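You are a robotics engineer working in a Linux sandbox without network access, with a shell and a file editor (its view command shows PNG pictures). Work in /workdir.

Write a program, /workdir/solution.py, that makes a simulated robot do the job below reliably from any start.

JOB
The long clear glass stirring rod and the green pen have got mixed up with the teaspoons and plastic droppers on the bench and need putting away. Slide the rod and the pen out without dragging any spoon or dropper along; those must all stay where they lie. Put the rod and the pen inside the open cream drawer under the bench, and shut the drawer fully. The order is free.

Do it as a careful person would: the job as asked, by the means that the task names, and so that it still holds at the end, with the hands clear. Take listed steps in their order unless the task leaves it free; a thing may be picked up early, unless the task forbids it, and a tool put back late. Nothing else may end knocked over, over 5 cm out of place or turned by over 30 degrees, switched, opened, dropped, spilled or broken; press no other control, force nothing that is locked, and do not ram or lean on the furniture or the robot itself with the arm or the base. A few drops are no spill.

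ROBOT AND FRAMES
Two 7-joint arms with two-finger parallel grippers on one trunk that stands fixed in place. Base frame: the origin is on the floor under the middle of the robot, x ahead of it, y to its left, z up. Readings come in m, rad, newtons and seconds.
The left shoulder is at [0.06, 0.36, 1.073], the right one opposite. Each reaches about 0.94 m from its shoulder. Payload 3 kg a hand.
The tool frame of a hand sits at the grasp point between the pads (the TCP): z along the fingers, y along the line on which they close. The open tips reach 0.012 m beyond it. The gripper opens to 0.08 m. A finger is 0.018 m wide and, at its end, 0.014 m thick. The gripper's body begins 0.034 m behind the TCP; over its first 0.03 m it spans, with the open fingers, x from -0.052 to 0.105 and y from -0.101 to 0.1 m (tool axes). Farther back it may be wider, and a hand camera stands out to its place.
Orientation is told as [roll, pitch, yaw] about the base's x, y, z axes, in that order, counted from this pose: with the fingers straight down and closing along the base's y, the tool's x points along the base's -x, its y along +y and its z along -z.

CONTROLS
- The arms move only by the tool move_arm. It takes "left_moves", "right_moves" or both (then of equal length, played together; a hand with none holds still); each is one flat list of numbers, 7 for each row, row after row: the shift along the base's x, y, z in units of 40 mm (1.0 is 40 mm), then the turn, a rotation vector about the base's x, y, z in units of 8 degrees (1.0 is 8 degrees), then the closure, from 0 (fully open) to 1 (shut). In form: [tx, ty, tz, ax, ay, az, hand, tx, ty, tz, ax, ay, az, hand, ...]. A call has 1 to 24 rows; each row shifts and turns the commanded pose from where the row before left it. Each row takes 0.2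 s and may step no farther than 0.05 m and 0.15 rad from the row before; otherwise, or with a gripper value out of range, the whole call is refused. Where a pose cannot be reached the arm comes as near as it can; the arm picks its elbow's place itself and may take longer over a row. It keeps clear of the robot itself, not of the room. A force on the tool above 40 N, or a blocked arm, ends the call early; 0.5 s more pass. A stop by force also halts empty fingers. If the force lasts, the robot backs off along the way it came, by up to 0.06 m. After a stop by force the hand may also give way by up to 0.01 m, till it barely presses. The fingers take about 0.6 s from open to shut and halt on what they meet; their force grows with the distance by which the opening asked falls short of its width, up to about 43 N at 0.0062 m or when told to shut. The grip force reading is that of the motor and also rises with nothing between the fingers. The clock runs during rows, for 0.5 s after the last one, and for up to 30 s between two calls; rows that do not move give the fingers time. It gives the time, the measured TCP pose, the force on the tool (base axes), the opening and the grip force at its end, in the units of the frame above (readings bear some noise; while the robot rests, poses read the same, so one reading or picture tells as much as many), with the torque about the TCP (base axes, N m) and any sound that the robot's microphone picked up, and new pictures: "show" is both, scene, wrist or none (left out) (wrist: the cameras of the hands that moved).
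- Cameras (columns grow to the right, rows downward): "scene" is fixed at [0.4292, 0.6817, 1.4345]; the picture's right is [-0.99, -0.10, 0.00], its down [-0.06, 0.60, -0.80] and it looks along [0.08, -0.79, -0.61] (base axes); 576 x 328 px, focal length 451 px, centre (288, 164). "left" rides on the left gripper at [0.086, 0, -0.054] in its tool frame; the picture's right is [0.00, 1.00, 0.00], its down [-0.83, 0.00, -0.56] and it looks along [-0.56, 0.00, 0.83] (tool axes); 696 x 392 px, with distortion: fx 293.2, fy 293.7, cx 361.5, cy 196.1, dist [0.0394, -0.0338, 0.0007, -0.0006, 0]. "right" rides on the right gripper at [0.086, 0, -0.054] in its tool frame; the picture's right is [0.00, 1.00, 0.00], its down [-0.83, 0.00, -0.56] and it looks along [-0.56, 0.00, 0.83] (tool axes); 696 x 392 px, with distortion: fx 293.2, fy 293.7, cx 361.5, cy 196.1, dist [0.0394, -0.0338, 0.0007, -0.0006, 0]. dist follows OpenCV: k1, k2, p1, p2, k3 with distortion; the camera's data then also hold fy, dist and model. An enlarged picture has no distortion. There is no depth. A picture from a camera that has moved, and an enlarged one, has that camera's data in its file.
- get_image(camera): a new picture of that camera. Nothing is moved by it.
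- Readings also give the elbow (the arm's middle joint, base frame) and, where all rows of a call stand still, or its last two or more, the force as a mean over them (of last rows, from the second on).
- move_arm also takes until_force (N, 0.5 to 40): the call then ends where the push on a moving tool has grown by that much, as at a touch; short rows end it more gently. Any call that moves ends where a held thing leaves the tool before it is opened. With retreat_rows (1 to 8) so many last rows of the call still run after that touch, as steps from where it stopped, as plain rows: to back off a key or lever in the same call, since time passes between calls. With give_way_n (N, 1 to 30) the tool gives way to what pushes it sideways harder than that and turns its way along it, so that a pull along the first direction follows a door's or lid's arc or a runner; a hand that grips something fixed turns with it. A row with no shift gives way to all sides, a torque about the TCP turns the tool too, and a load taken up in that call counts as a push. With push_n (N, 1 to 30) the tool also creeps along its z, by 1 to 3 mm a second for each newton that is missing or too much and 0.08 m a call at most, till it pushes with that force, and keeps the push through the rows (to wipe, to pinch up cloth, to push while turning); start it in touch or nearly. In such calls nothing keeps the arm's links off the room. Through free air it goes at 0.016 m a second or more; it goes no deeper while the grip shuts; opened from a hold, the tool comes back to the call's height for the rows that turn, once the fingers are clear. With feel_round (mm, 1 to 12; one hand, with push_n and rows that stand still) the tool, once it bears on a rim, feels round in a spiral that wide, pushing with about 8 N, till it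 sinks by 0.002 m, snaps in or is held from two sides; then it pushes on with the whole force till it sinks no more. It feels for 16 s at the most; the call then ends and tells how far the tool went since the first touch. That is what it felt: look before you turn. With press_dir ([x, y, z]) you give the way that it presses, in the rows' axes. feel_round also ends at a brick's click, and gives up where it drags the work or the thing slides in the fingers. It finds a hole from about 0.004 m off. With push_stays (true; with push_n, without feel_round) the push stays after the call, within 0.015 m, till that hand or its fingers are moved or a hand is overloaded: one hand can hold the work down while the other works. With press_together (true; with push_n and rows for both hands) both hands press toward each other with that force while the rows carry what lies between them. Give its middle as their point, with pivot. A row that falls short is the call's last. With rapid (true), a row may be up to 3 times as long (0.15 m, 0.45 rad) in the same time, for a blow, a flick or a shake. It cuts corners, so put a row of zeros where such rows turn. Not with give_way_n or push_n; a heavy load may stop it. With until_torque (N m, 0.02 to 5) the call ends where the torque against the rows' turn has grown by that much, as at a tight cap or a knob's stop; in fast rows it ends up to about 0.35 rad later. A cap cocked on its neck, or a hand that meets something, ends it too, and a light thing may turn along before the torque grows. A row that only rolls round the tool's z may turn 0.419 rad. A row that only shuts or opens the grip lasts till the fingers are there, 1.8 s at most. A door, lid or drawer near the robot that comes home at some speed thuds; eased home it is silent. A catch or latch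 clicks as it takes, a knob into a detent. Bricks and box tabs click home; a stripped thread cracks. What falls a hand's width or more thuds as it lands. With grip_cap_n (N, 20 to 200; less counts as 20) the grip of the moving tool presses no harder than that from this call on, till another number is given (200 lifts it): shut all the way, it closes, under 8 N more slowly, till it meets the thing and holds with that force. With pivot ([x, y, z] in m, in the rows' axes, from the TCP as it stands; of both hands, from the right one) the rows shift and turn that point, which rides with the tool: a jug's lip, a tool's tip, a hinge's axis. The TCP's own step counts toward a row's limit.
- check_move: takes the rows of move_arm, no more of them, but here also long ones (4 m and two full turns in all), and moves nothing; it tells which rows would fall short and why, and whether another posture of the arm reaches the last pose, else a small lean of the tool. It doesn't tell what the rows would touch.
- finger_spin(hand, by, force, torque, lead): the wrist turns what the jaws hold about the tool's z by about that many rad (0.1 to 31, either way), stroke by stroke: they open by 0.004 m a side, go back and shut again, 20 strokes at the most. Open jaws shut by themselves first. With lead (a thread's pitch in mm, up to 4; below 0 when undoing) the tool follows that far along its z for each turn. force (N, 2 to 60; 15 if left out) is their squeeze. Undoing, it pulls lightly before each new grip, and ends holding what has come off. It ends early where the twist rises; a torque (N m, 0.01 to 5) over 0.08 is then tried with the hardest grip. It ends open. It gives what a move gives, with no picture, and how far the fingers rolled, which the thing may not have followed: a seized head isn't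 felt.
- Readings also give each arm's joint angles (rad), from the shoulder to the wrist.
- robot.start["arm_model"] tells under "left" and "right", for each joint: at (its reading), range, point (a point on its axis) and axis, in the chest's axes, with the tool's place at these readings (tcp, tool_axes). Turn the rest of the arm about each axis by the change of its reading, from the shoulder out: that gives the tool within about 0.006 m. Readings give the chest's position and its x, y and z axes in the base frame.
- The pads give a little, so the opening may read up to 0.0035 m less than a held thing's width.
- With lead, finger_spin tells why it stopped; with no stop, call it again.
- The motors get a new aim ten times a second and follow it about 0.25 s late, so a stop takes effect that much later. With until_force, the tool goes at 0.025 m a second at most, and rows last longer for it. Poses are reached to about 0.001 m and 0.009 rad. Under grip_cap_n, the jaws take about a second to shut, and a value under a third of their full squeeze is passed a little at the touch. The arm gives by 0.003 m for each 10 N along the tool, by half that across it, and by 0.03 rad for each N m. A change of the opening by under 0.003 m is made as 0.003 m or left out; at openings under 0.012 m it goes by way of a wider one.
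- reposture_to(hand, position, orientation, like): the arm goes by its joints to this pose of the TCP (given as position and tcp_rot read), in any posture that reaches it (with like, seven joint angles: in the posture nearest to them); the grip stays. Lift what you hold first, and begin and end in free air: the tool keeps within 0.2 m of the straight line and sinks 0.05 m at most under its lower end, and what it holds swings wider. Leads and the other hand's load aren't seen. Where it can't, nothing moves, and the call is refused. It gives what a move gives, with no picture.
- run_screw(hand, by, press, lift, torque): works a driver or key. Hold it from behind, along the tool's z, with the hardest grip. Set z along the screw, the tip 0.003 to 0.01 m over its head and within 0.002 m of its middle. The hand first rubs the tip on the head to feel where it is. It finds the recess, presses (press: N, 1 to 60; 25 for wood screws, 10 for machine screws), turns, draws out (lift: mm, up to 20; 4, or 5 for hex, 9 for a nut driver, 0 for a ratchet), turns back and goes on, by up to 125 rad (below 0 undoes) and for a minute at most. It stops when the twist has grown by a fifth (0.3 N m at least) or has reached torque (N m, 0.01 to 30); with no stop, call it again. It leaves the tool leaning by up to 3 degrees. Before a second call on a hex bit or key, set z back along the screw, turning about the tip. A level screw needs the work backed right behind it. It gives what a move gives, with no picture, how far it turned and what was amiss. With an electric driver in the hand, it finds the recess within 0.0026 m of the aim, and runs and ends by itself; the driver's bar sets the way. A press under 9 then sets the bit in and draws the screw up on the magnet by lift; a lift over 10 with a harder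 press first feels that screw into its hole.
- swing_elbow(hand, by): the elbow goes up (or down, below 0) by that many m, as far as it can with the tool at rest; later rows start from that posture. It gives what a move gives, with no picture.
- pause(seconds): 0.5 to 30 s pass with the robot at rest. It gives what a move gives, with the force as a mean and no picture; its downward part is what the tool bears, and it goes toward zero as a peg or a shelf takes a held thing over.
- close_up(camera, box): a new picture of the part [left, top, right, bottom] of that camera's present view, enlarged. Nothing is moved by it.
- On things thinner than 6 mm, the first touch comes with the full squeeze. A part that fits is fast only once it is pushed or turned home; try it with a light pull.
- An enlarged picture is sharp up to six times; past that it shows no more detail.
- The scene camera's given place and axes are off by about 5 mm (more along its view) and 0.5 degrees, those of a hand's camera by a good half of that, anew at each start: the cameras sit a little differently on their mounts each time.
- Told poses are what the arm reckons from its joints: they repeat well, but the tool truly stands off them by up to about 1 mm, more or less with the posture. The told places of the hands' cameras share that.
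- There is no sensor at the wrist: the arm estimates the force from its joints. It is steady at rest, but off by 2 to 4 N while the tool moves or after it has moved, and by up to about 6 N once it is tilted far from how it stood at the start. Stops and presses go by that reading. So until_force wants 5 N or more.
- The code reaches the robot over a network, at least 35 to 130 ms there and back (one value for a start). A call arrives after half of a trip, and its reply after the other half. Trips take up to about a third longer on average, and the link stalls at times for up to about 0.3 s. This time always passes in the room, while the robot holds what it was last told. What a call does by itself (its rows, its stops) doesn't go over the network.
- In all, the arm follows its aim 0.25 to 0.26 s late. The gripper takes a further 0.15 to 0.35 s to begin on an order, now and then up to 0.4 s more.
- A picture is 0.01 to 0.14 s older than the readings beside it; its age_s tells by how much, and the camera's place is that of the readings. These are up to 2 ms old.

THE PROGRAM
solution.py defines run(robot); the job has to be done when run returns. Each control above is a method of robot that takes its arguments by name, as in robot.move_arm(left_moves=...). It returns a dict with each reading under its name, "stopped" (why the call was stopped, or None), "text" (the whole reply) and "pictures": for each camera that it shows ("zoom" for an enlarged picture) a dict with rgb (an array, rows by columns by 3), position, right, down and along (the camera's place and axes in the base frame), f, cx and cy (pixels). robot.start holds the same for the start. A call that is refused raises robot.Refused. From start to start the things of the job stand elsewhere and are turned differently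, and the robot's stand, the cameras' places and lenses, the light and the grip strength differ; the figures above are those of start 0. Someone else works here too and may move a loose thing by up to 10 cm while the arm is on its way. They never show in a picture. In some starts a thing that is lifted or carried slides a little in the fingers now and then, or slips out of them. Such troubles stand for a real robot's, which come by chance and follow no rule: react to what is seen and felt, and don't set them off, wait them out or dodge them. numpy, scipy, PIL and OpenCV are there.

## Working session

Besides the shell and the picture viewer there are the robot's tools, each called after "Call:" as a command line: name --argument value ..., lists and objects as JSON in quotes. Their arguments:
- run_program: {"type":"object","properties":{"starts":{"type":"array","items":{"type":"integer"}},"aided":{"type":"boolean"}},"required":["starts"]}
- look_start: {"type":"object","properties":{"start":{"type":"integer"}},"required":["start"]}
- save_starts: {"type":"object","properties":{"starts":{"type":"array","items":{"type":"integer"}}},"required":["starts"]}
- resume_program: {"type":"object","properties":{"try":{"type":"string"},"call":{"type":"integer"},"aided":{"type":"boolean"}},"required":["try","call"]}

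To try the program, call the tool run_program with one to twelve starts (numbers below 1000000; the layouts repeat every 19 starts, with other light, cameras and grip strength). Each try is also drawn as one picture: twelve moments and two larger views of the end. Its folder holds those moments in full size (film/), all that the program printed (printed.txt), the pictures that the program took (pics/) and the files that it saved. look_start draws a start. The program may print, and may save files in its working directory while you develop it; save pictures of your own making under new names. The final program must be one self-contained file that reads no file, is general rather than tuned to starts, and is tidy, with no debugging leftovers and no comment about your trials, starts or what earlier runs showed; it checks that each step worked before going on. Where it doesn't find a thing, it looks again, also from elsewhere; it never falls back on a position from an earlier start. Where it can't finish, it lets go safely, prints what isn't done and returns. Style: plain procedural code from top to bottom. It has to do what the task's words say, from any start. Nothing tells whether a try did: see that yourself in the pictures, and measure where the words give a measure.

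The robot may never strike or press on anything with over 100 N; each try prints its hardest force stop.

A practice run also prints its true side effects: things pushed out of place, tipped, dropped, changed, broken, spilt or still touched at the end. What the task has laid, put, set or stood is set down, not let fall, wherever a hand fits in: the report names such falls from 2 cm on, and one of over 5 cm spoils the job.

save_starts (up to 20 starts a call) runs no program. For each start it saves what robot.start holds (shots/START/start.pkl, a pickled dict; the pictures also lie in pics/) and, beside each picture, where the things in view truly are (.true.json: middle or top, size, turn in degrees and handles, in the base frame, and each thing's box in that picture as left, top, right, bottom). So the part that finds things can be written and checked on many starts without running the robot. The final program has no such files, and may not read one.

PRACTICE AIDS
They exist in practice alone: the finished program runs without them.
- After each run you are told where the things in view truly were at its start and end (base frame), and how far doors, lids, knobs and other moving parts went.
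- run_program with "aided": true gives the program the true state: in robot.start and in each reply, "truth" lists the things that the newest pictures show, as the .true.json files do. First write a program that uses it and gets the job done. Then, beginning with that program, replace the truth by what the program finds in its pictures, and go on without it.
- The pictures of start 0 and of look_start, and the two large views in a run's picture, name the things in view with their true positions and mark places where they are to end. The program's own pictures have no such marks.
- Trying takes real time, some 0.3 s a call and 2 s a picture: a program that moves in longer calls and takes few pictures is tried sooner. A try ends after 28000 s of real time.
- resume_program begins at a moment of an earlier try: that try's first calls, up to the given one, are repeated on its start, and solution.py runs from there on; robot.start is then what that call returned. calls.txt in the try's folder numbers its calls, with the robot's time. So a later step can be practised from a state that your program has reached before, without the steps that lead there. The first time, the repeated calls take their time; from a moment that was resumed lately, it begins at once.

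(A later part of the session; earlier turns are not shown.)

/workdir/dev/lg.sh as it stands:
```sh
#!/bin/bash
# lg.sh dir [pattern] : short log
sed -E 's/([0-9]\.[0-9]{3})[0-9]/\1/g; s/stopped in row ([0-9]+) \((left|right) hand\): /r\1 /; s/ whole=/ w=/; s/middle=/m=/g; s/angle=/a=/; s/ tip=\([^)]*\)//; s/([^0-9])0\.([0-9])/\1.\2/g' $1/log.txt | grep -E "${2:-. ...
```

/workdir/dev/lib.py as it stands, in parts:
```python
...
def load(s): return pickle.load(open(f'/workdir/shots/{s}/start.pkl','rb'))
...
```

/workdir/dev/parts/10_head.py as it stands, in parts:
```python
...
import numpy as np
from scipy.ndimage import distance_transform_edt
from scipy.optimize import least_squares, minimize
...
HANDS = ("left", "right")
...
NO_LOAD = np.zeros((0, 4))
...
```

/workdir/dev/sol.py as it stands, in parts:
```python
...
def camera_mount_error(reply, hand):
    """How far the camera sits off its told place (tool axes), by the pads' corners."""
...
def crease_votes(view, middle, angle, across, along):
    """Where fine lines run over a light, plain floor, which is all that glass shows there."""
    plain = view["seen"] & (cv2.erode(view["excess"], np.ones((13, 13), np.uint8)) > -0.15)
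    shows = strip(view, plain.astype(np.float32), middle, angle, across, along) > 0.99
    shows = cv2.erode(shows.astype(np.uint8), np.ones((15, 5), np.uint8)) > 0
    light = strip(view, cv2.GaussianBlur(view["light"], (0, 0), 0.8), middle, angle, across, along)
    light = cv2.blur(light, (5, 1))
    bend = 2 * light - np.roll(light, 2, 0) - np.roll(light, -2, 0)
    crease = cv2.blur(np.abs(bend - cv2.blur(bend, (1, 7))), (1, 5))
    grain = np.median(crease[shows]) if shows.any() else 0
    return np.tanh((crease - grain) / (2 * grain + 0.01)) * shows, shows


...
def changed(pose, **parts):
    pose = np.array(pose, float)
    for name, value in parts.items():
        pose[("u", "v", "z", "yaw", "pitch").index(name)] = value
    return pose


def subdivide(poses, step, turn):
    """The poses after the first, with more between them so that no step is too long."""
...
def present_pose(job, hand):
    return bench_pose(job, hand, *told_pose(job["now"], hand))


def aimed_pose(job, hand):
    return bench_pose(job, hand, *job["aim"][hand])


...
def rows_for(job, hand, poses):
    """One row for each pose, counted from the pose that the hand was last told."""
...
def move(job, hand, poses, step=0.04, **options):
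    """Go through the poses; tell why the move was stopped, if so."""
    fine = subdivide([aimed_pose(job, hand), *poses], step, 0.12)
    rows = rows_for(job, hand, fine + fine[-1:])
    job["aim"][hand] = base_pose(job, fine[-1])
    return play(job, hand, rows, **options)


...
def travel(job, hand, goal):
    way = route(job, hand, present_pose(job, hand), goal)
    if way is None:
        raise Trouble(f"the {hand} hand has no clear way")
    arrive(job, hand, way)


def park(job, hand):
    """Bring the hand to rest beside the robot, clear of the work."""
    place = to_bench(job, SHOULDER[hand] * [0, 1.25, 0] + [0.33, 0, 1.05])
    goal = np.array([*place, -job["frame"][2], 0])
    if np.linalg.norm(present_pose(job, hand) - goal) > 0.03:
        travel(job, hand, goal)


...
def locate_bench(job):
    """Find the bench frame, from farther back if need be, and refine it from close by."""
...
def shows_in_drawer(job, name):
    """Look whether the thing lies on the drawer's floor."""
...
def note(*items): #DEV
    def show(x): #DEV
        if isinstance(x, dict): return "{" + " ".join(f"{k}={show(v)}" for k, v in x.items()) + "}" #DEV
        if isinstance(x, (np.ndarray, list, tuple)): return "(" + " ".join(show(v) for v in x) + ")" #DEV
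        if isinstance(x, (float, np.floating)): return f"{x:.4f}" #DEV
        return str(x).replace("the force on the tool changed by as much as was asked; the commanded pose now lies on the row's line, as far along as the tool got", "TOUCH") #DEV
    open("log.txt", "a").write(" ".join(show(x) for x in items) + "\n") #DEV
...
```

Call:
run_program --starts '[0,4,8,9,10,11,13,14,15,18]' --aided true

```text
start 0: the program ran to its end; ended at 156 s after 83 calls; force stops 0; side effects: none; picture: runs/012_start0/film.png
truly, at the start (base frame, m): stirring rod middle [0.72, -0.068, 0.803], turned -90.0 degrees; valves drawer middle [0.61, -0.12, 0.622], slid to 0.25 (shut 0.0, open 0.38); pen middle [0.712, 0.158, 0.805], turned 90.0 degrees; teaspoon middle [0.836, -0.132, 0.807], turned 149.0 degrees; dropper middle [0.892, -0.28, 0.807], turned 19.0 degrees; teaspoon middle [0.725, -0.288, 0.807], turned 70.0 degrees; teaspoon middle [0.725, 0.342, 0.807], turned -70.0 degrees; dropper middle [0.77, 0.212, 0.807], turned -100.0 degrees; left instrument stand flow dial middle [0.82, -0.022, 0.86], turned to 0.0 degrees (shut 0.0, open 240.0); left instrument stand zero dial middle [0.84, 0.033, 1.174], turned to 120.0 degrees (shut 0.0, open 240.0); left instrument stand range dial middle [0.84, -0.022, 1.174], turned to 0.0 degrees (shut 0.0, open 240.0)
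truly, at the end (base frame, m): stirring rod middle [0.846, -0.101, 0.587], turned -90.0 degrees; valves drawer middle [0.86, -0.12, 0.622], slid to 0.0 (shut 0.0, open 0.38); pen middle [0.88, -0.079, 0.588], turned 94.0 degrees; teaspoon middle [0.836, -0.132, 0.807], turned 149.0 degrees; dropper middle [0.892, -0.28, 0.807], turned 19.0 degrees; teaspoon middle [0.725, -0.288, 0.807], turned 70.0 degrees; left instrument stand flow dial middle [0.82, -0.022, 0.86], turned to 0.0 degrees (shut 0.0, open 240.0); left instrument stand range dial middle [0.84, -0.022, 1.174], turned to 0.0 degrees (shut 0.0, open 240.0); left instrument stand zero dial middle [0.84, 0.033, 1.174], turned to 120.0 degrees (shut 0.0, open 240.0)
truly, parts that move: valves drawer slides from 0 (shut) to 380 (open) mm: 250 at the start, -0 to 306.8 on the way, 0 at the end; left instrument stand flow dial turns from 0 (shut) to 240 (open) degrees: 0 at the start, 0 to 0 on the way, 0 at the end; left instrument stand zero dial turns from 0 (shut) to 240 (open) degrees: 120 at the start, 120 to 120 on the way, 120 at the end; left instrument stand range dial turns from 0 (shut) to 240 (open) degrees: 0 at the start, 0 to 0 on the way, 0 at the end; eluents cupboard door turns from 0 (shut) to 100 (open) degrees: 0 at the start, 0 to 0 on the way, 0 at the end
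The rod and the pen are in the drawer, and the drawer is shut.

start 4: the program ran to its end; ended at 156 s after 81 calls; force stops 0; side effects: none; picture: runs/012_start4/film.png
truly, at the start (base frame, m): stirring rod middle [0.672, 0.134, 0.803], turned -45.0 degrees; valves drawer middle [0.693, -0.042, 0.622], slid to 0.25 (shut 0.0, open 0.38); pen middle [0.508, 0.26, 0.805], turned 136.0 degrees; teaspoon middle [0.653, 0.226, 0.807], turned -39.0 degrees; dropper middle [0.778, 0.099, 0.807], turned -53.0 degrees; dropper middle [0.51, 0.367, 0.807], turned -55.0 degrees; left instrument stand zero dial middle [0.747, 0.228, 1.174], turned to 120.0 degrees (shut 0.0, open 240.0); teaspoon middle [0.386, 0.427, 0.807], turned -25.0 degrees; left instrument stand range dial middle [0.786, 0.19, 1.174], turned to 0.0 degrees (shut 0.0, open 240.0); left instrument stand flow dial middle [0.772, 0.175, 0.86], turned to 0.0 degrees (shut 0.0, open 240.0)
truly, at the end (base frame, m): stirring rod middle [0.864, 0.12, 0.587], turned -45.0 degrees; valves drawer middle [0.87, 0.135, 0.622], slid to 0.0 (shut 0.0, open 0.38); pen middle [0.925, 0.111, 0.588], turned 135.0 degrees; teaspoon middle [0.653, 0.226, 0.807], turned -39.0 degrees; dropper middle [0.778, 0.099, 0.807], turned -53.0 degrees; teaspoon middle [0.386, 0.427, 0.807], turned -25.0 degrees; dropper middle [0.51, 0.367, 0.807], turned -55.0 degrees; teaspoon middle [0.832, -0.018, 0.807], turned 115.0 degrees; left instrument stand flow dial middle [0.772, 0.175, 0.86], turned to 0.0 degrees (shut 0.0, open 240.0); left instrument stand range dial middle [0.786, 0.19, 1.174], turned to 0.0 degrees (shut 0.0, open 240.0); left instrument stand zero dial middle [0.747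, 0.228, 1.174], turned to 120.0 degrees (shut 0.0, open 240.0)
truly, parts that move: valves drawer slides from 0 (shut) to 380 (open) mm: 250 at the start, -0 to 308.4 on the way, 0 at the end; left instrument stand zero dial turns from 0 (shut) to 240 (open) degrees: 120 at the start, 120 to 120 on the way, 120 at the end; left instrument stand range dial turns from 0 (shut) to 240 (open) degrees: 0 at the start, 0 to 0 on the way, 0 at the end; left instrument stand flow dial turns from 0 (shut) to 240 (open) degrees: 0 at the start, 0 to 0 on the way, 0 at the end
The rod and the pen are in the drawer, and the drawer is shut.

start 8: the program ran to its end; ended at 166 s after 84 calls; force stops 0; side effects: none; picture: runs/012_start8/film.png
truly, at the start (base frame, m): stirring rod middle [0.67, -0.024, 0.803], turned -90.0 degrees; valves drawer middle [0.56, -0.17, 0.622], slid to 0.25 (shut 0.0, open 0.38); pen middle [0.639, 0.172, 0.805], turned 85.0 degrees; teaspoon middle [0.717, 0.037, 0.807], turned 86.0 degrees; dropper middle [0.81, -0.209, 0.807], turned 60.0 degrees; dropper middle [0.72, 0.256, 0.807], turned -100.0 degrees; teaspoon middle [0.675, 0.386, 0.807], turned -70.0 degrees; left instrument stand flow dial middle [0.77, -0.072, 0.86], turned to 0.0 degrees (shut 0.0, open 240.0); teaspoon middle [0.675, -0.244, 0.807], turned 70.0 degrees
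truly, at the end (base frame, m): stirring rod middle [0.796, -0.183, 0.587], turned -90.0 degrees; valves drawer middle [0.81, -0.17, 0.622], slid to 0.0 (shut 0.0, open 0.38); pen middle [0.832, -0.131, 0.588], turned 90.0 degrees; teaspoon middle [0.717, 0.037, 0.807], turned 86.0 degrees; dropper middle [0.81, -0.209, 0.807], turned 60.0 degrees; teaspoon middle [0.675, -0.244, 0.807], turned 70.0 degrees; left instrument stand flow dial middle [0.77, -0.072, 0.86], turned to 0.0 degrees (shut 0.0, open 240.0); left instrument stand range dial middle [0.79, -0.072, 1.174], turned to 0.0 degrees (shut 0.0, open 240.0); left instrument stand zero dial middle [0.79, -0.017, 1.174], turned to 120.0 degrees (shut 0.0, open 240.0); teaspoon middle [0.675, 0.386, 0.807], turned -70.0 degrees
truly, parts that move: valves drawer slides from 0 (shut) to 380 (open) mm: 250 at the start, -0 to 307.2 on the way, 0 at the end; left instrument stand flow dial turns from 0 (shut) to 240 (open) degrees: 0 at the start, 0 to 0 on the way, 0 at the end; eluents cupboard door turns from 0 (shut) to 100 (open) degrees: 0 at the start, 0 to 0 on the way, 0 at the end; left instrument stand range dial turns from 0 (shut) to 240 (open) degrees: 0 at the start, 0 to 0 on the way, 0 at the end; left instrument stand zero dial turns from 0 (shut) to 240 (open) degrees: 120 at the start, 120 to 120 on the way, 120 at the end
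Setback: the pen no longer lies where it was seen.
The rod and the pen are in the drawer, and the drawer is shut.

start 9: the program ran to its end; ended at 151 s after 87 calls; force stops 0; side effects: none; picture: runs/012_start9/film.png
truly, at the start (base frame, m): stirring rod middle [0.72, -0.082, 0.803], turned -90.0 degrees; valves drawer middle [0.61, -0.17, 0.622], slid to 0.25 (shut 0.0, open 0.38); pen middle [0.688, 0.164, 0.805], turned -91.0 degrees; teaspoon middle [0.792, 0.011, 0.807], turned -116.0 degrees; dropper middle [0.911, -0.336, 0.807], turned -43.0 degrees; teaspoon middle [0.725, -0.302, 0.807], turned 70.0 degrees; teaspoon middle [0.725, 0.328, 0.807], turned -70.0 degrees; dropper middle [0.77, 0.198, 0.807], turned -100.0 degrees; left instrument stand zero dial middle [0.84, -0.017, 1.174], turned to 120.0 degrees (shut 0.0, open 240.0); left instrument stand flow dial middle [0.82, -0.072, 0.86], turned to 0.0 degrees (shut 0.0, open 240.0); left instrument stand range dial middle [0.84, -0.072, 1.174], turned to 0.0 degrees (shut 0.0, open 240.0)
truly, at the end (base frame, m): stirring rod middle [0.847, -0.151, 0.587], turned -90.0 degrees; valves drawer middle [0.86, -0.17, 0.622], slid to 0.0 (shut 0.0, open 0.38); pen middle [0.877, -0.116, 0.588], turned -90.0 degrees; teaspoon middle [0.792, 0.011, 0.807], turned -116.0 degrees; dropper middle [0.911, -0.336, 0.807], turned -43.0 degrees; teaspoon middle [0.725, -0.302, 0.807], turned 70.0 degrees; left instrument stand flow dial middle [0.82, -0.072, 0.86], turned to 0.0 degrees (shut 0.0, open 240.0); left instrument stand range dial middle [0.84, -0.072, 1.174], turned to 0.0 degrees (shut 0.0, open 240.0); left instrument stand zero dial middle [0.84,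 -0.017, 1.174], turned to 120.0 degrees (shut 0.0, open 240.0)
truly, parts that move: valves drawer slides from 0 (shut) to 380 (open) mm: 250 at the start, -0 to 303.6 on the way, 0 at the end; left instrument stand zero dial turns from 0 (shut) to 240 (open) degrees: 120 at the start, 120 to 120 on the way, 120 at the end; left instrument stand flow dial turns from 0 (shut) to 240 (open) degrees: 0 at the start, 0 to 0 on the way, 0 at the end; left instrument stand range dial turns from 0 (shut) to 240 (open) degrees: 0 at the start, 0 to 0 on the way, 0 at the end
The rod and the pen are in the drawer, and the drawer is shut.

start 10: the program ran to its end; ended at 148 s after 76 calls; force stops 0; side effects: none; picture: runs/012_start10/film.png
truly, at the start (base frame, m): stirring rod middle [0.67, 0.006, 0.803], turned -86.0 degrees; valves drawer middle [0.56, -0.12, 0.622], slid to 0.25 (shut 0.0, open 0.38); pen middle [0.67, 0.22, 0.805], turned -90.0 degrees; teaspoon middle [0.72, 0.08, 0.807], turned -80.0 degrees; dropper middle [0.854, -0.076, 0.807], turned -7.0 degrees; teaspoon middle [0.675, -0.25, 0.807], turned 70.0 degrees; dropper middle [0.72, 0.25, 0.807], turned -100.0 degrees; left instrument stand flow dial middle [0.77, -0.022, 0.86], turned to 0.0 degrees (shut 0.0, open 240.0); teaspoon middle [0.675, 0.38, 0.807], turned -70.0 degrees
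truly, at the end (base frame, m): valves drawer middle [0.81, -0.12, 0.622], slid to 0.0 (shut 0.0, open 0.38); teaspoon middle [0.72, 0.08, 0.807], turned -80.0 degrees; dropper middle [0.854, -0.076, 0.807], turned -7.0 degrees; teaspoon middle [0.675, -0.25, 0.807], turned 70.0 degrees; left instrument stand flow dial middle [0.77, -0.022, 0.86], turned to 0.0 degrees (shut 0.0, open 240.0)
truly, parts that move: valves drawer slides from 0 (shut) to 380 (open) mm: 250 at the start, -0 to 305.1 on the way, 0 at the end; left instrument stand flow dial turns from 0 (shut) to 240 (open) degrees: 0 at the start, 0 to 0 on the way, 0 at the end
The rod and the pen are in the drawer, and the drawer is shut.

start 11: the program ran to its end; ended at 141 s after 76 calls; force stops 0; side effects: none; picture: runs/012_start11/film.png
truly, at the start (base frame, m): stirring rod middle [0.67, -0.045, 0.803], turned -90.0 degrees; valves drawer middle [0.56, -0.22, 0.622], slid to 0.25 (shut 0.0, open 0.38); pen middle [0.67, 0.205, 0.805], turned -90.0 degrees; teaspoon middle [0.753, 0.061, 0.807], turned -98.0 degrees; dropper middle [0.802, -0.291, 0.807], turned -160.0 degrees; dropper middle [0.72, 0.235, 0.807], turned -100.0 degrees; teaspoon middle [0.675, 0.365, 0.807], turned -70.0 degrees; teaspoon middle [0.675, -0.265, 0.807], turned 70.0 degrees; left instrument stand range dial middle [0.79, -0.122, 1.174], turned to 0.0 degrees (shut 0.0, open 240.0); left instrument stand flow dial middle [0.77, -0.122, 0.86], turned to 0.0 degrees (shut 0.0, open 240.0); left instrument stand zero dial middle [0.79, -0.067, 1.174], turned to 120.0 degrees (shut 0.0, open 240.0)
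truly, at the end (base frame, m): stirring rod middle [0.643, -0.045, 0.803], turned -90.0 degrees; valves drawer middle [0.697, -0.22, 0.622], slid to 0.1135 (shut 0.0, open 0.38); pen middle [0.713, -0.19, 0.588], turned -90.0 degrees; teaspoon middle [0.753, 0.061, 0.807], turned -98.0 degrees; dropper middle [0.802, -0.291, 0.807], turned -160.0 degrees; teaspoon middle [0.675, -0.265, 0.807], turned 70.0 degrees; left instrument stand flow dial middle [0.77, -0.122, 0.86], turned to 0.0 degrees (shut 0.0, open 240.0); teaspoon middle [0.675, 0.365, 0.807], turned -70.0 degrees; eluents cupboard door middle [0.66, -0.221, 0.33], turned to 0.0 degrees (shut 0.0, open 100.0)
truly, parts that move: valves drawer slides from 0 (shut) to 380 (open) mm: 250 at the start, 113.5 to 304.2 on the way, 113.5 at the end; left instrument stand range dial turns from 0 (shut) to 240 (open) degrees: 0 at the start, 0 to 0 on the way, 0 at the end; left instrument stand flow dial turns from 0 (shut) to 240 (open) degrees: 0 at the start, 0 to 0 on the way, 0 at the end; left instrument stand zero dial turns from 0 (shut) to 240 (open) degrees: 120 at the start, 120 to 120 on the way, 120 at the end; eluents cupboard door turns from 0 (shut) to 100 (open) degrees: 0 at the start, 0 to 0 on the way, 0 at the end
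Giving up: the right hand did not get where it was sent (out of reach).
Not done: the drawer is not shut.

start 13: the program ran to its end; ended at 153 s after 76 calls; force stops 0; side effects: none; picture: runs/012_start13/film.png
truly, at the start (base frame, m): stirring rod middle [0.677, 0.2, 0.803], turned -45.0 degrees; valves drawer middle [0.693, 0.028, 0.622], slid to 0.25 (shut 0.0, open 0.38); pen middle [0.5, 0.377, 0.805], turned -45.0 degrees; teaspoon middle [0.666, 0.311, 0.807], turned -41.0 degrees; dropper middle [0.818, 0.216, 0.807], turned -149.0 degrees; left instrument stand zero dial middle [0.747, 0.299, 1.174], turned to 120.0 degrees (shut 0.0, open 240.0); left instrument stand range dial middle [0.786, 0.26, 1.174], turned to 0.0 degrees (shut 0.0, open 240.0); dropper middle [0.514, 0.433, 0.807], turned -55.0 degrees; left instrument stand flow dial middle [0.772, 0.246, 0.86], turned to 0.0 degrees (shut 0.0, open 240.0); teaspoon middle [0.39, 0.494, 0.807], turned -25.0 degrees
truly, at the end (base frame, m): valves drawer middle [0.87, 0.205, 0.622], slid to 0.0 (shut 0.0, open 0.38); teaspoon middle [0.666, 0.311, 0.807], turned -41.0 degrees; dropper middle [0.818, 0.216, 0.807], turned -149.0 degrees; teaspoon middle [0.836, 0.048, 0.807], turned 115.0 degrees; left instrument stand flow dial middle [0.772, 0.246, 0.86], turned to 0.0 degrees (shut 0.0, open 240.0); left instrument stand range dial middle [0.786, 0.26, 1.174], turned to 0.0 degrees (shut 0.0, open 240.0); left instrument stand zero dial middle [0.747, 0.299, 1.174], turned to 120.0 degrees (shut 0.0, open 240.0)
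truly, parts that move: valves drawer slides from 0 (shut) to 380 (open) mm: 250 at the start, -0 to 307.8 on the way, 0 at the end; left instrument stand zero dial turns from 0 (shut) to 240 (open) degrees: 120 at the start, 120 to 120 on the way, 120 at the end; left instrument stand range dial turns from 0 (shut) to 240 (open) degrees: 0 at the start, 0 to 0 on the way, 0 at the end; left instrument stand flow dial turns from 0 (shut) to 240 (open) degrees: 0 at the start, 0 to 0 on the way, 0 at the end; eluents cupboard door turns from 0 (shut) to 100 (open) degrees: 0 at the start, 0 to 0 on the way, 0 at the end
The rod and the pen are in the drawer, and the drawer is shut.

start 14: the program ran to its end; ended at 149 s after 76 calls; force stops 0; side effects: none; picture: runs/012_start14/film.png
truly, at the start (base frame, m): stirring rod middle [0.67, 0.023, 0.803], turned -90.0 degrees; valves drawer middle [0.56, -0.12, 0.622], slid to 0.25 (shut 0.0, open 0.38); pen middle [0.67, 0.273, 0.805], turned -90.0 degrees; teaspoon middle [0.727, 0.092, 0.807], turned -111.0 degrees; dropper middle [0.852, -0.15, 0.807], turned -155.0 degrees; teaspoon middle [0.675, -0.197, 0.807], turned 70.0 degrees; dropper middle [0.72, 0.303, 0.807], turned -100.0 degrees; teaspoon middle [0.675, 0.433, 0.807], turned -70.0 degrees; left instrument stand flow dial middle [0.77, -0.022, 0.86], turned to 0.0 degrees (shut 0.0, open 240.0); bottle cap middle [0.79, -0.646, 0.963], turned -90.0 degrees; supply box middle [0.762, -0.205, 0.61], turned -85.0 degrees
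truly, at the end (base frame, m): valves drawer middle [0.81, -0.12, 0.622], slid to 0.0 (shut 0.0, open 0.38); teaspoon middle [0.727, 0.092, 0.807], turned -111.0 degrees; dropper middle [0.852, -0.15, 0.807], turned -155.0 degrees; teaspoon middle [0.675, -0.197, 0.807], turned 70.0 degrees
truly, parts that move: valves drawer slides from 0 (shut) to 380 (open) mm: 250 at the start, -0 to 304.3 on the way, 0 at the end; left instrument stand flow dial turns from 0 (shut) to 240 (open) degrees: 0 at the start, 0 to 0 on the way, 0 at the end; eluents cupboard door turns from 0 (shut) to 100 (open) degrees: 0 at the start, 0 to 0 on the way, 0 at the end
The rod and the pen are in the drawer, and the drawer is shut.

start 15: the program ran to its end; ended at 161 s after 83 calls; force stops 0; side effects: none; picture: runs/012_start15/film.png
truly, at the start (base frame, m): stirring rod middle [0.607, 0.118, 0.803], turned -111.0 degrees; valves drawer middle [0.51, 0.03, 0.622], slid to 0.25 (shut 0.0, open 0.38); pen middle [0.598, 0.339, 0.805], turned -90.0 degrees; teaspoon middle [0.688, 0.204, 0.807], turned 91.0 degrees; dropper middle [0.76, -0.051, 0.807], turned 20.0 degrees; teaspoon middle [0.625, -0.091, 0.807], turned 70.0 degrees; left instrument stand flow dial middle [0.72, 0.128, 0.86], turned to 0.0 degrees (shut 0.0, open 240.0); dropper middle [0.67, 0.409, 0.807], turned -100.0 degrees; left instrument stand range dial middle [0.74, 0.128, 1.174], turned to 0.0 degrees (shut 0.0, open 240.0); teaspoon middle [0.625, 0.539, 0.807], turned -70.0 degrees; left instrument stand zero dial middle [0.74, 0.183, 1.174], turned to 120.0 degrees (shut 0.0, open 240.0)
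truly, at the end (base frame, m): valves drawer middle [0.76, 0.03, 0.622], slid to 0.0 (shut 0.0, open 0.38); teaspoon middle [0.688, 0.204, 0.807], turned 91.0 degrees; dropper middle [0.76, -0.051, 0.807], turned 20.0 degrees; teaspoon middle [0.625, -0.091, 0.807], turned 70.0 degrees; left instrument stand flow dial middle [0.72, 0.128, 0.86], turned to 0.0 degrees (shut 0.0, open 240.0); bottle cap middle [0.74, -0.496, 0.963], turned -90.0 degrees; left instrument stand range dial middle [0.74, 0.128, 1.174], turned to 0.0 degrees (shut 0.0, open 240.0); left instrument stand zero dial middle [0.74, 0.183, 1.174], turned to 120.0 degrees (shut 0.0, open 240.0); lab bottle middle [0.74, -0.496, 0.892], turned -90.0 degrees
truly, parts that move: valves drawer slides from 0 (shut) to 380 (open) mm: 250 at the start, -0 to 306.9 on the way, 0 at the end; left instrument stand flow dial turns from 0 (shut) to 240 (open) degrees: 0 at the start, 0 to 0 on the way, 0 at the end; left instrument stand range dial turns from 0 (shut) to 240 (open) degrees: 0 at the start, 0 to 0 on the way, 0 at the end; left instrument stand zero dial turns from 0 (shut) to 240 (open) degrees: 120 at the start, 120 to 120 on the way, 120 at the end; eluents cupboard door turns from 0 (shut) to 100 (open) degrees: 0 at the start, 0 to 0 on the way, 0 at the end
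Setback: the rod no longer lies where it was seen.
The rod and the pen are in the drawer, and the drawer is shut.

start 18: the program ran to its end; ended at 138 s after 72 calls; force stops 0; side effects: none; picture: runs/012_start18/film.png
truly, at the start (base frame, m): stirring rod middle [0.65, 0.012, 0.803], turned -100.0 degrees; valves drawer middle [0.56, -0.17, 0.622], slid to 0.25 (shut 0.0, open 0.38); pen middle [0.67, 0.258, 0.805], turned -90.0 degrees; teaspoon middle [0.723, 0.05, 0.807], turned 89.0 degrees; dropper middle [0.815, -0.274, 0.807], turned -40.0 degrees; dropper middle [0.72, 0.288, 0.807], turned -100.0 degrees; teaspoon middle [0.675, -0.212, 0.807], turned 70.0 degrees; teaspoon middle [0.675, 0.418, 0.807], turned -70.0 degrees; left instrument stand zero dial middle [0.79, -0.017, 1.174], turned to 120.0 degrees (shut 0.0, open 240.0); left instrument stand range dial middle [0.79, -0.072, 1.174], turned to 0.0 degrees (shut 0.0, open 240.0); left instrument stand flow dial middle [0.77, -0.072, 0.86], turned to 0.0 degrees (shut 0.0, open 240.0)
truly, at the end (base frame, m): stirring rod middle [0.681, -0.165, 0.587], turned -90.0 degrees; valves drawer middle [0.695, -0.17, 0.622], slid to 0.1153 (shut 0.0, open 0.38); pen middle [0.716, -0.144, 0.587], turned -90.0 degrees; teaspoon middle [0.723, 0.05, 0.807], turned 89.0 degrees; dropper middle [0.815, -0.274, 0.807], turned -40.0 degrees; teaspoon middle [0.675, -0.212, 0.807], turned 70.0 degrees; left instrument stand flow dial middle [0.77, -0.072, 0.86], turned to 0.0 degrees (shut 0.0, open 240.0); eluents cupboard door middle [0.66, -0.171, 0.33], turned to 0.0 degrees (shut 0.0, open 100.0); teaspoon middle [0.675, 0.418, 0.807], turned -70.0 degrees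; supply box middle [0.897, -0.085, 0.61], turned -96.0 degrees; supply box middle [0.897, -0.255, 0.61], turned -85.0 degrees
truly, parts that move: valves drawer slides from 0 (shut) to 380 (open) mm: 250 at the start, 115.3 to 306.6 on the way, 115.3 at the end; left instrument stand zero dial turns from 0 (shut) to 240 (open) degrees: 120 at the start, 120 to 120 on the way, 120 at the end; left instrument stand range dial turns from 0 (shut) to 240 (open) degrees: 0 at the start, 0 to 0 on the way, 0 at the end; left instrument stand flow dial turns from 0 (shut) to 240 (open) degrees: 0 at the start, 0 to 0 on the way, 0 at the end; eluents cupboard door turns from 0 (shut) to 100 (open) degrees: 0 at the start, 0 to 0 on the way, 0 at the end
Giving up: the right hand did not get where it was sent (out of reach).
Not done: the drawer is not shut.
```

```bash
cd /workdir/dev; ./lg.sh ../runs/012_start11 . 420 | tail -28; echo; ./lg.sh ../runs/012_start18 . 420 | tail -8; for d in ../runs/012*; do echo $d $(./lg.sh $d "check|in drawer" | sed 's/.*score=//' | tr '\n' ' ') $(./lg.sh $d "grip|slide" 34| tr '\n' ' '); done
```

```text
plan {hand=left side=-1 pose=(.044 .159 .813 -1.575 .000) opening=.037 cost=2.435 room=.013 gap=.070 aside=.007 m=.013}
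LOOK 8 left 76.200 (.044 .158 .850 -1.576 .002) {rod=(.051 .174 .803 .003) out=.304 pen=(-.095 .029 .588 .003)}
rod {m=(.049 .168) a=.000 w=False score=.367}
line rod {m=(.049 .168) a=.000 w=False score=.367}
LOOK 9 left 77.700 (.043 .159 .850 -1.576 .002) {rod=(.051 .174 .803 .003) out=.304 pen=(-.095 .029 .588 .003)}
rod {m=(.049 .168) a=.000 w=False score=.380}
line rod {m=(.049 .168) a=.000 w=False score=.380}
grasp {hand=left side=-1 pose=(.042 .159 .813 -1.570 .000) opening=.037 cost=2.363 room=.014 gap=.071 aside=.007 m=.013}
touch r17 TOUCH (.043 .159 .813 -1.576 .002) (.700 -.400 2.400)
grip .006 24.600 (.042 .158 .814 -1.567 .002)
slide (-.020 .000) (.012 .012 .012)
MISS None (.147 .027 -.000 .003 .002) (.020 .018 .844 -1.567 .002) (.703 1.337 .232 .496 -.232 1.325 -.754) .006 ()
HOLD the left hand did not get where it was sent (out of reach) 94.700 (.020 .018 .844 -1.567 .002) .006 ()
LOOK 10 left 94.700 (.020 .018 .844 -1.567 .002) {rod=(.020 .033 .834 .003) out=.304 pen=(-.095 .029 .588 .003)}
touch r16 TOUCH (.023 .159 .814 -1.566 .004) (.100 -1.200 1.000)
LOOK 11 left 109.500 (-.199 .051 .970 -.002 .147) {rod=(.024 .174 .803 .003) out=.304 pen=(-.095 .029 .588 .003)}
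drawer .304 1.010 .570
in drawer {m=(-.195 -.073) a=-.069 w=True score=1.000}
LOOK 12 left 111.500 (-.199 .051 .970 -.004 .147) {rod=(.024 .174 .803 .003) out=.304 pen=(-.095 .029 .588 .003)}
drawer .304 1.010 .570
LOOK 13 left 112.700 (-.199 .051 .970 -.004 .147) {rod=(.024 .174 .803 .003) out=.304 pen=(-.095 .029 .588 .003)}
drawer .304 1.010 .580
in drawer {m=(-.200 -.017) a=-.069 w=True score=1.000}
check True True
LOOK 14 left 114.600 (-.199 .051 .970 -.004 .147) {rod=(.024 .174 .803 .003) out=.304 pen=(-.095 .029 .588 .003)}
drawer .304 1.000 .570
shove None (-.090 .001 .718 -.001 .002) (-17.600 3.300 5.700)
MISS None (.000 .001 .067 -.000 .012) (-.154 .001 .729 -.000 -.438) (-2.389 -.674 2.859 2.683 .112 -.569 .461) .000 ()

in drawer {m=(-.106 -.073) a=.043 w=True score=.896}
check True True
LOOK 12 left 110.200 (-.201 .050 .970 -.004 .150) {rod=(-.129 .005 .586 -.000) out=.306 pen=(-.094 .026 .587 -.000)}
drawer .307 1.070 .600
shove None (-.092 -.000 .719 -.003 .003) (-14.600 3.700 4.100)
MISS None (-.003 .000 .001 -.003 -.002) (-.292 .620 1.051 -.003 -.002) (.052 -.932 -.358 2.857 -.312 1.199 -.054) .000 ()
MISS None (.001 .001 .009 -.006 .010) (-.155 .001 .671 -.006 -.440) (-2.248 -.885 2.855 2.517 .148 -.567 .611) .000 ()
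MISS None (.001 .001 .006 -.004 .012) (-.155 .001 .668 -.004 -.438) (-2.246 -.894 2.855 2.512 .147 -.571 .616) .000 ()
../runs/012_start0 .769} check True True grip .009 27.400 (.015 .295 .812 - slide (-.000 -.025) (.012 .012 .00 grip .005 24.500 (.044 .023 .812 1 slide (-.025 .000) (.012 .012 .012
../runs/012_start10 .894} check True True grip .011 26.100 (.042 .372 .814 - slide (-.020 .000) (.010 .012 .012 grip .005 26.600 (.038 .157 .814 - slide (-.020 .000) (.012 .012 .012
../runs/012_start11 1.000} 1.000} check True True grip .010 24.400 (.050 .455 .813 - slide (-.030 .000) (.012 .012 .012 grip .006 24.600 (.042 .158 .814 - slide (-.020 .000) (.012 .012 .012
../runs/012_start13 .845} check True True grip .011 22.000 (.045 .414 .813 - slide (-.025 .000) (.012 .012 .012 grip .005 25.300 (.044 .158 .813 - slide (-.025 .000) (.012 .012 .012
../runs/012_start14 .811} check True True grip .011 23.300 (.045 .425 .812 - slide (-.025 .000) (.012 .012 .012 grip .005 25.800 (.018 .125 .812 - slide (-.000 -.025) (.012 .012 .01
../runs/012_start15 .811} check True True grip .011 20.900 (.022 .340 .813 - slide (-.000 .020) (.012 .012 .012 grip .005 21.100 (.028 .062 .813 - slide (-.009 -.023) (.012 .012 .01
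../runs/012_start18 .896} check True True grip .011 24.200 (.044 .461 .813 - slide (-.025 .000) (.012 .012 .012 grip .005 29.500 (.020 .169 .813 - slide (-.002 -.014) (.012 .012 .01
../runs/012_start4 .598} check True True grip .009 25.400 (.020 .339 .814 1 slide (-.000 .020) (.012 .012 .012 grip .005 26.500 (.028 .163 .813 1 slide (-.010 .000) (.012 .012 .012
../runs/012_start8 .789} check True True grip .009 23.700 (.047 .419 .813 - slide (-.025 .000) (.012 .012 .012 grip .005 24.800 (.018 .194 .813 - slide (.000 -.025) (.012 .012 .011
../runs/012_start9 .802} check True True grip .008 23.000 (.015 .339 .813 - slide (-.000 -.025) (.012 .012 .00 grip .005 28.900 (.041 .032 .813 1 slide (-.020 .000) (.012 .012 .012
```

```bash
cd /workdir/dev; ls ../runs/012_start11/pics | tail -5; head -c 600 ../runs/012_start11/calls.txt; python3 - <<'E'
import pickle,cv2,glob,numpy as np
ims=[]
for f in ['012_start11/look12','012_start18/look12']:
    fr,me,h,r,tr=pickle.load(open(f'../runs/{f}.pkl','rb'));ims.append(r['pictures'][h]['rgb'][:,:,::-1])
cv2.imwrite('r.png',np.hstack(ims))
for d in sorted(glob.glob('../runs/012*')):
    fs=sorted(glob.glob(d+'/look*.pkl'))
    for f in (fs[-2],fs[-1]):
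        fr,me,h,r,tr=pickle.load(open(f,'rb'));print(f[8:-4],h[0],np.round(r['left_joint angles'],1),np.round(r['right_joint angles'],1))
import lib
print(lib.load(0)['arm_model']['right'])
E
```

```text
079_left.png
081_left.json
081_left.png
083_left.json
083_left.png
1 3.8 s move_arm
2 6.7 s move_arm
3 6.8 s get_image
4 9.0 s move_arm
5 9.0 s get_image
6 10.7 s move_arm
7 12.0 s move_arm
8 14.7 s move_arm
9 18.7 s move_arm
10 20.4 s move_arm
11 22.0 s move_arm
12 22.0 s get_image
13 23.9 s move_arm
14 23.9 s get_image
15 27.1 s move_arm
16 27.1 s get_image
17 28.2 s check_move
18 31.7 s move_arm
19 31.8 s get_image
20 33.1 s move_arm
21 33.1 s get_image
22 36.6 s move_arm
23 37.6 s move_arm
24 41.3 s move_arm
25 42.3 s move_arm
26 44.4 s move_arm
27 46.0 s move_arm
28 47.3 s move_arm
29 52.4 s move_arm
30 55.6 s move_arm
31 56.5 s move_arm
32 60.5 s move_a012_start0/look12 r [ 0.  -0.9 -0.3  2.8 -0.3  1.2 -0.1] [0.4 0.1 0.1 2.3 0.1 1.  0.5]
012_start0/look13 r [ 0.  -0.9 -0.3  2.8 -0.3  1.2 -0.1] [0.5 0.1 0.1 2.3 0.1 1.  0.5]
012_start10/look12 l [0.7 0.2 0.2 2.1 0.1 1.  0.8] [-0.1 -0.9 -0.2  2.9 -0.2  1.2 -0.2]
012_start10/look13 l [0.7 0.2 0.1 2.1 0.1 1.  0.8] [-0.1 -0.9 -0.2  2.9 -0.2  1.2 -0.2]
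012_start11/look13 l [0.8 0.4 0.1 1.7 0.1 1.1 0.9] [-0.1 -0.9 -0.2  2.9 -0.2  1.2 -0.2]
012_start11/look14 l [0.8 0.4 0.1 1.7 0.1 1.1 0.9] [-0.1 -0.9 -0.2  2.9 -0.2  1.2 -0.2]
012_start13/look12 l [ 0.9  0.4 -0.3  1.8  0.3  1.   1.2] [ 0.1 -0.9 -0.4  2.8 -0.3  1.2 -0. ]
012_start13/look13 l [ 0.9  0.4 -0.3  1.8  0.3  1.   1.2] [ 0.1 -0.9 -0.4  2.8 -0.3  1.2 -0. ]
012_start14/look12 l [0.7 0.2 0.1 2.1 0.1 1.  0.8] [-0.1 -0.9 -0.2  2.9 -0.1  1.2 -0.2]
012_start14/look13 l [0.7 0.2 0.1 2.1 0.1 1.  0.8] [-0.1 -0.9 -0.2  2.9 -0.1  1.2 -0.2]
012_start15/look15 l [ 0.3 -0.2  0.4  2.5  0.2  0.9  0.5] [ 0.1 -0.9 -0.4  2.9 -0.3  1.2 -0. ]
012_start15/look16 l [ 1.2 -0.2 -0.5  2.5 -0.   0.9  0.7] [ 0.1 -0.9 -0.4  2.9 -0.3  1.2 -0. ]
012_start18/look11 l [0.7 0.3 0.2 1.9 0.1 1.  0.9] [-0.1 -0.9 -0.2  2.9 -0.2  1.2 -0.2]
012_start18/look12 l [0.7 0.3 0.2 1.9 0.1 1.  0.9] [-0.1 -0.9 -0.2  2.9 -0.2  1.2 -0.2]
012_start4/look12 r [-0.1 -0.9 -0.2  2.9 -0.2  1.2 -0.2] [ 0.2  0.2  0.3  2.  -0.1  1.  -0.2]
012_start4/look13 r [-0.1 -0.9 -0.2  2.9 -0.2  1.2 -0.2] [ 0.2  0.2  0.3  2.  -0.1  1.  -0.2]
012_start8/look15 l [0.8 0.3 0.1 1.9 0.1 1.  0.8] [-0.2 -0.9 -0.1  2.9 -0.1  1.2 -0.2]
012_start8/look16 r [ 0.1 -0.9 -0.4  2.8 -0.4  1.2  0. ] [-1.5  0.3  2.1  2.5 -0.2  0.9  0.7]
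012_start9/look12 r [ 0.1 -0.9 -0.4  2.9 -0.3  1.2 -0.1] [ 0.4 -0.   0.1  2.3  0.1  0.9  0.5]
012_start9/look13 r [ 0.1 -0.9 -0.4  2.9 -0.3  1.2 -0.1] [ 0.4 -0.   0.1  2.3  0.1  0.9  0.4]
{'at': [0.02566, -0.23789, 0.08308, 2.40506, 0.02286, 0.97354, 0.09303], 'range': [[-2.86234, 2.86234], [-1.72788, 1.72788], [-2.86234, 2.86234], [0.10472, 3.03687], [-2.86234, 2.86234], [-0.57596, 3.12414], [-3.64774, 2.07694]], 'point': [[0.06, -0.36, 0.0], [0.06, -0.36, 0.0], [-0.0144, -0.3619, 0.3071], [0.0652, -0.353, 0.3265], [0.4274, -0.3172, 0.1788], [0.4274, -0.3172, 0.1788], [0.5151, -0.3091, 0.0719]], 'axis': [[0.0, 0.0, 1.0], [-0.0257, 0.9997, 0.0], [-0.2356, -0.0061, 0.9718], [-0.1062, 0.9941, -0.0196], [0.8235, 0.0769, -0.5621], [-0.0935, 0.9956, -0.0007], [0.0004, -0.0006, -1.0]], 'slides': [False, False, False, False, False, False, False], 'tcp': [0.5151, -0.3091, -0.0281], 'tool_axes': [[-1.0, -0.0006, -0.0004], [-0.0006, 1.0, -0.0006], [0.0004, -0.0006, -1.0]]}
```

View /workdir/dev/r.png

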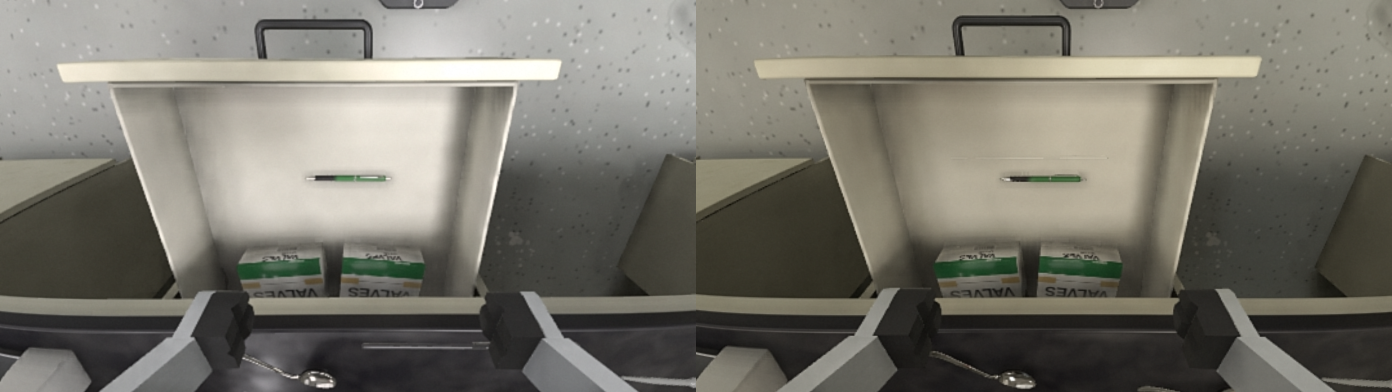

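```bash
cd /workdir/dev; python3 - <<'E'
s=open('parts/40_things.py').read()
s=s.replace('''    shows = cv2.erode(shows.astype(np.uint8), np.ones((15, 5), np.uint8)) > 0
''','''    shows = binary_erosion(shows, np.ones((15, 1)))
''')
open('parts/40_things.py','w').write(s)
s=open('parts/10_head.py').read()
s=s.replace('import distance_transform_edt','import binary_erosion, distance_transform_edt')
open('parts/10_head.py','w').write(s)
E
python3 build.py; cat > t_floor.py <<'E'
import close,sol,lib,numpy as np,cv2,sys,glob,time
from sol import *
from multiprocessing import Pool
def one(f):
    p,tr,t=close.load(f)
    if not(abs(t[2]-.97)<.01 and t[0]<-.1 and tr.get('out',0)>.2 and 'rod' in tr): return
    sol.measure_drawer=lambda job:p
    last={};sol.note=lambda k,r:last.update(r)
    job={'drawer_out':tr['out']}
    a=shows_in_drawer(job,'rod');b=shows_in_drawer(job,'pen')
    return f[8:-4],tr['rod'][2]<.7,last['score'],last['middle']-tr['rod'][:2],tr.get('pen',[0,0,1])[2]<.7,b
if __name__=='__main__':
    R=[r for r in Pool(4).map(one,sorted(glob.glob('../runs/*/look*.pkl'))) if r]
    print('neg',' '.join('%.2f'%s for s in sorted(r[2] for r in R if not r[1])[::-1][:15]))
    print('pos',' '.join('%.2f(%.0f)'%(r[2],r[3][0]*1e3) for r in sorted((r for r in R if r[1]),key=lambda r:r[2])[:20]))
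    print('pen wrong',[r[0] for r in R if r[4]!=r[5]],len(R))
E
nproc; python3 t_floor.py
cat > exp.py <<'E'
def jlog(job,hand,tag):
    note(tag,present_pose(job,hand).round(2),np.round(job["now"][hand+"_joint angles"],2),np.round(job["now"][hand+"_elbow"],3))
def slow(job,hand,poses):
    for p in subdivide([aimed_pose(job,hand),*poses],0.075,0.3):
        move(job,hand,[p]);jlog(job,hand,'  ')
def run(robot):
    start = robot.start
    job = {"robot": robot, "now": start, "hand": "left", "load": NO_LOAD, "seen": {},
           "drawer_out": 0.25, "opening": dict.fromkeys(HANDS, 0.08),
           "mount_error": {hand: camera_mount_error(start, hand) for hand in HANDS}}
    locate_bench(job)
    park(job,"left");park(job,"right");h="right"
    jlog(job,h,'park')
    goal=np.array([-.155,0,.85,0,-.45])
    slow(job,h,[changed(goal,z=1.0),goal,changed(goal,z=.76)])
    slow(job,h,[goal,changed(goal,z=1.0)])
    park(job,h);jlog(job,h,'park')
    travel(job,h,goal);jlog(job,h,'goal')
    job["now"]=robot.swing_elbow(hand=h,by=0.1);jlog(job,h,'swing');note(job["now"]["text"][:300])
    slow(job,h,[changed(goal,z=.76)])
    slow(job,h,[goal])
    note(robot.check_move(right_moves=rows_for(job,h,[changed(goal,z=.66)]).ravel().tolist())["text"])
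E
cat sol.py exp.py > ../solution.py
```

```text
2
neg 0.19 0.18 0.17 0.17 0.16 0.16 0.16 0.14 0.14 0.12 0.12 0.12 0.11 0.11 0.10
pos 0.21(2) 0.22(2) 0.22(2) 0.24(2) 0.25(-1) 0.26(2) 0.26(-0) 0.27(0) 0.29(-0) 0.29(2) 0.31(-0) 0.33(-4) 0.34(1) 0.34(0) 0.34(0) 0.45(0) 0.50(-2) 0.53(0) 0.56(1) 0.59(1)
pen wrong [] 88
```

Call:
run_program --starts '[18]' --aided true

```text
start 18: the program ran to its end; ended at 39 s after 27 calls; force stops 0; side effects: none; picture: runs/013_start18/film.png
truly, at the start (base frame, m): stirring rod middle [0.65, 0.012, 0.803], turned -100.0 degrees; valves drawer middle [0.56, -0.17, 0.622], slid to 0.25 (shut 0.0, open 0.38); pen middle [0.67, 0.258, 0.805], turned -90.0 degrees; teaspoon middle [0.723, 0.05, 0.807], turned 89.0 degrees; dropper middle [0.815, -0.274, 0.807], turned -40.0 degrees; dropper middle [0.72, 0.288, 0.807], turned -100.0 degrees; teaspoon middle [0.675, -0.212, 0.807], turned 70.0 degrees; teaspoon middle [0.675, 0.418, 0.807], turned -70.0 degrees; left instrument stand zero dial middle [0.79, -0.017, 1.174], turned to 120.0 degrees (shut 0.0, open 240.0); left instrument stand range dial middle [0.79, -0.072, 1.174], turned to 0.0 degrees (shut 0.0, open 240.0); left instrument stand flow dial middle [0.77, -0.072, 0.86], turned to 0.0 degrees (shut 0.0, open 240.0)
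truly, at the end (base frame, m): stirring rod middle [0.65, 0.012, 0.803], turned -100.0 degrees; valves drawer middle [0.56, -0.17, 0.622], slid to 0.25 (shut 0.0, open 0.38); pen middle [0.67, 0.258, 0.805], turned -90.0 degrees; teaspoon middle [0.723, 0.05, 0.807], turned 89.0 degrees; dropper middle [0.815, -0.274, 0.807], turned -40.0 degrees; teaspoon middle [0.675, -0.212, 0.807], turned 70.0 degrees; left instrument stand flow dial middle [0.77, -0.072, 0.86], turned to 0.0 degrees (shut 0.0, open 240.0); supply box middle [0.762, -0.085, 0.61], turned -96.0 degrees; supply box middle [0.762, -0.255, 0.61], turned -85.0 degrees; teaspoon middle [0.675, 0.418, 0.807], turned -70.0 degrees
truly, parts that move: valves drawer slides from 0 (shut) to 380 (open) mm: 250 at the start, 250 to 250 on the way, 250 at the end; left instrument stand zero dial turns from 0 (shut) to 240 (open) degrees: 120 at the start, 120 to 120 on the way, 120 at the end; left instrument stand range dial turns from 0 (shut) to 240 (open) degrees: 0 at the start, 0 to 0 on the way, 0 at the end; left instrument stand flow dial turns from 0 (shut) to 240 (open) degrees: 0 at the start, 0 to 0 on the way, 0 at the end
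```

```bash
cd /workdir/dev; ./lg.sh ../runs/013_start18 . 400 | sed -E 's/([0-9]{2})0([ )])/\1\2/g'
```

```text
frame (.619 -.171 .00) .742
LOOK 0 left 6.00 (-.03 .129 1.00 -.00 -.115) {rod=(.03 .183 .803 -.175) out=.25 pen=(.05 .429 .805 -.00)}
frame (.619 -.17 .00)
park (-.29 -.28 1.05 .00 -.00) (-.13 -.88 -.18 2.86 -.16 1.15 -.18) (-.132 -.35 1.337)
   (-.26 -.22 1.04 -.00 -.09) (-.04 -.87 -.09 2.91 -.07 1.00 -.06) (-.128 -.36 1.34)
   (-.24 -.17 1.03 -.00 -.18) (.06 -.80 .02 2.93 .00 .83 .07) (-.108 -.367 1.353)
   (-.21 -.11 1.02 .00 -.27) (.12 -.67 .14 2.91 .04 .64 .20) (-.073 -.364 1.371)
   (-.18 -.06 1.01 .00 -.36) (.11 -.52 .29 2.86 .03 .45 .36) (-.031 -.347 1.386)
   (-.16 .00 1.00 -.00 -.45) (-.02 -.37 .52 2.78 -.10 .29 .60) (.012 -.318 1.393)
   (-.16 .00 .95 -.00 -.45) (-.27 -.25 .73 2.80 -.30 .13 .77) (.057 -.302 1.394)
   (-.15 .00 .90 -.00 -.45) (-1.07 -.20 1.45 2.76 -.72 -.02 1.14) (.107 -.275 1.385)
   (-.16 .00 .85 -.00 -.45) (-1.58 -.38 1.99 2.74 -.64 -.22 1.16) (.137 -.212 1.354)
   (-.15 .00 .80 -.00 -.45) (-1.74 -.57 2.18 2.70 -.60 -.36 1.21) (.163 -.165 1.314)
   (-.16 .00 .76 -.00 -.45) (-1.82 -.75 2.29 2.65 -.54 -.49 1.26) (.182 -.127 1.267)
   (-.16 -.00 .80 -.00 -.45) (-1.74 -.57 2.18 2.70 -.59 -.36 1.21) (.162 -.165 1.314)
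   (-.16 -.00 .85 -.00 -.45) (-1.58 -.37 1.99 2.75 -.62 -.22 1.14) (.137 -.214 1.355)
   (-.16 -.00 .90 -.00 -.45) (-1.06 -.20 1.45 2.77 -.66 -.02 1.09) (.105 -.273 1.385)
   (-.16 .00 .95 -.00 -.45) (-.24 -.24 .69 2.79 -.36 .14 .81) (.06 -.306 1.395)
   (-.16 .00 1.00 -.00 -.45) (.01 -.37 .48 2.78 -.15 .30 .63) (.015 -.322 1.394)
park (-.29 -.28 1.05 .00 -.00) (-.12 -.88 -.20 2.86 -.16 1.16 -.18) (-.134 -.353 1.336)
goal (-.16 -.00 .85 .00 -.45) (-1.59 -.37 2.01 2.76 -.54 -.22 1.07) (.137 -.215 1.355)
swing (-.16 -.00 .85 .00 -.45) (-1.59 -.37 2.01 2.76 -.54 -.22 1.07) (.137 -.215 1.355)
time_s: 34.1
left_position: [.330, .449, 1.050]
left_tcp_rot: [.003, -.003, -.002]
left_ft_force: [.5, .1, -.2]
left_wrist_torque: [.12, -.02, -.13]
left_opening: .08
left_grasp_force: .2
left_joint angles: [-.077, -.89, -.232, 2.859, -.201, 1.162, -.147]
left_elbow: [-.136, 0.
   (-.16 .00 .80 .00 -.45) (-1.76 -.55 2.21 2.71 -.52 -.36 1.14) (.165 -.17 1.317)
   (-.16 .00 .76 .00 -.45) (-1.83 -.74 2.31 2.65 -.51 -.48 1.22) (.184 -.13 1.269)
   (-.16 .00 .80 .00 -.45) (-1.75 -.56 2.20 2.71 -.56 -.36 1.17) (.164 -.168 1.316)
   (-.16 .00 .85 .00 -.45) (-1.59 -.37 2.01 2.76 -.57 -.22 1.10) (.137 -.214 1.355)
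right hand would fall short: row 1 (row 1: joint 3, 6 at its end (1 is at the shoulder); short by .013 m and .017 rad; another posture of the arm reaches the last pose)
```

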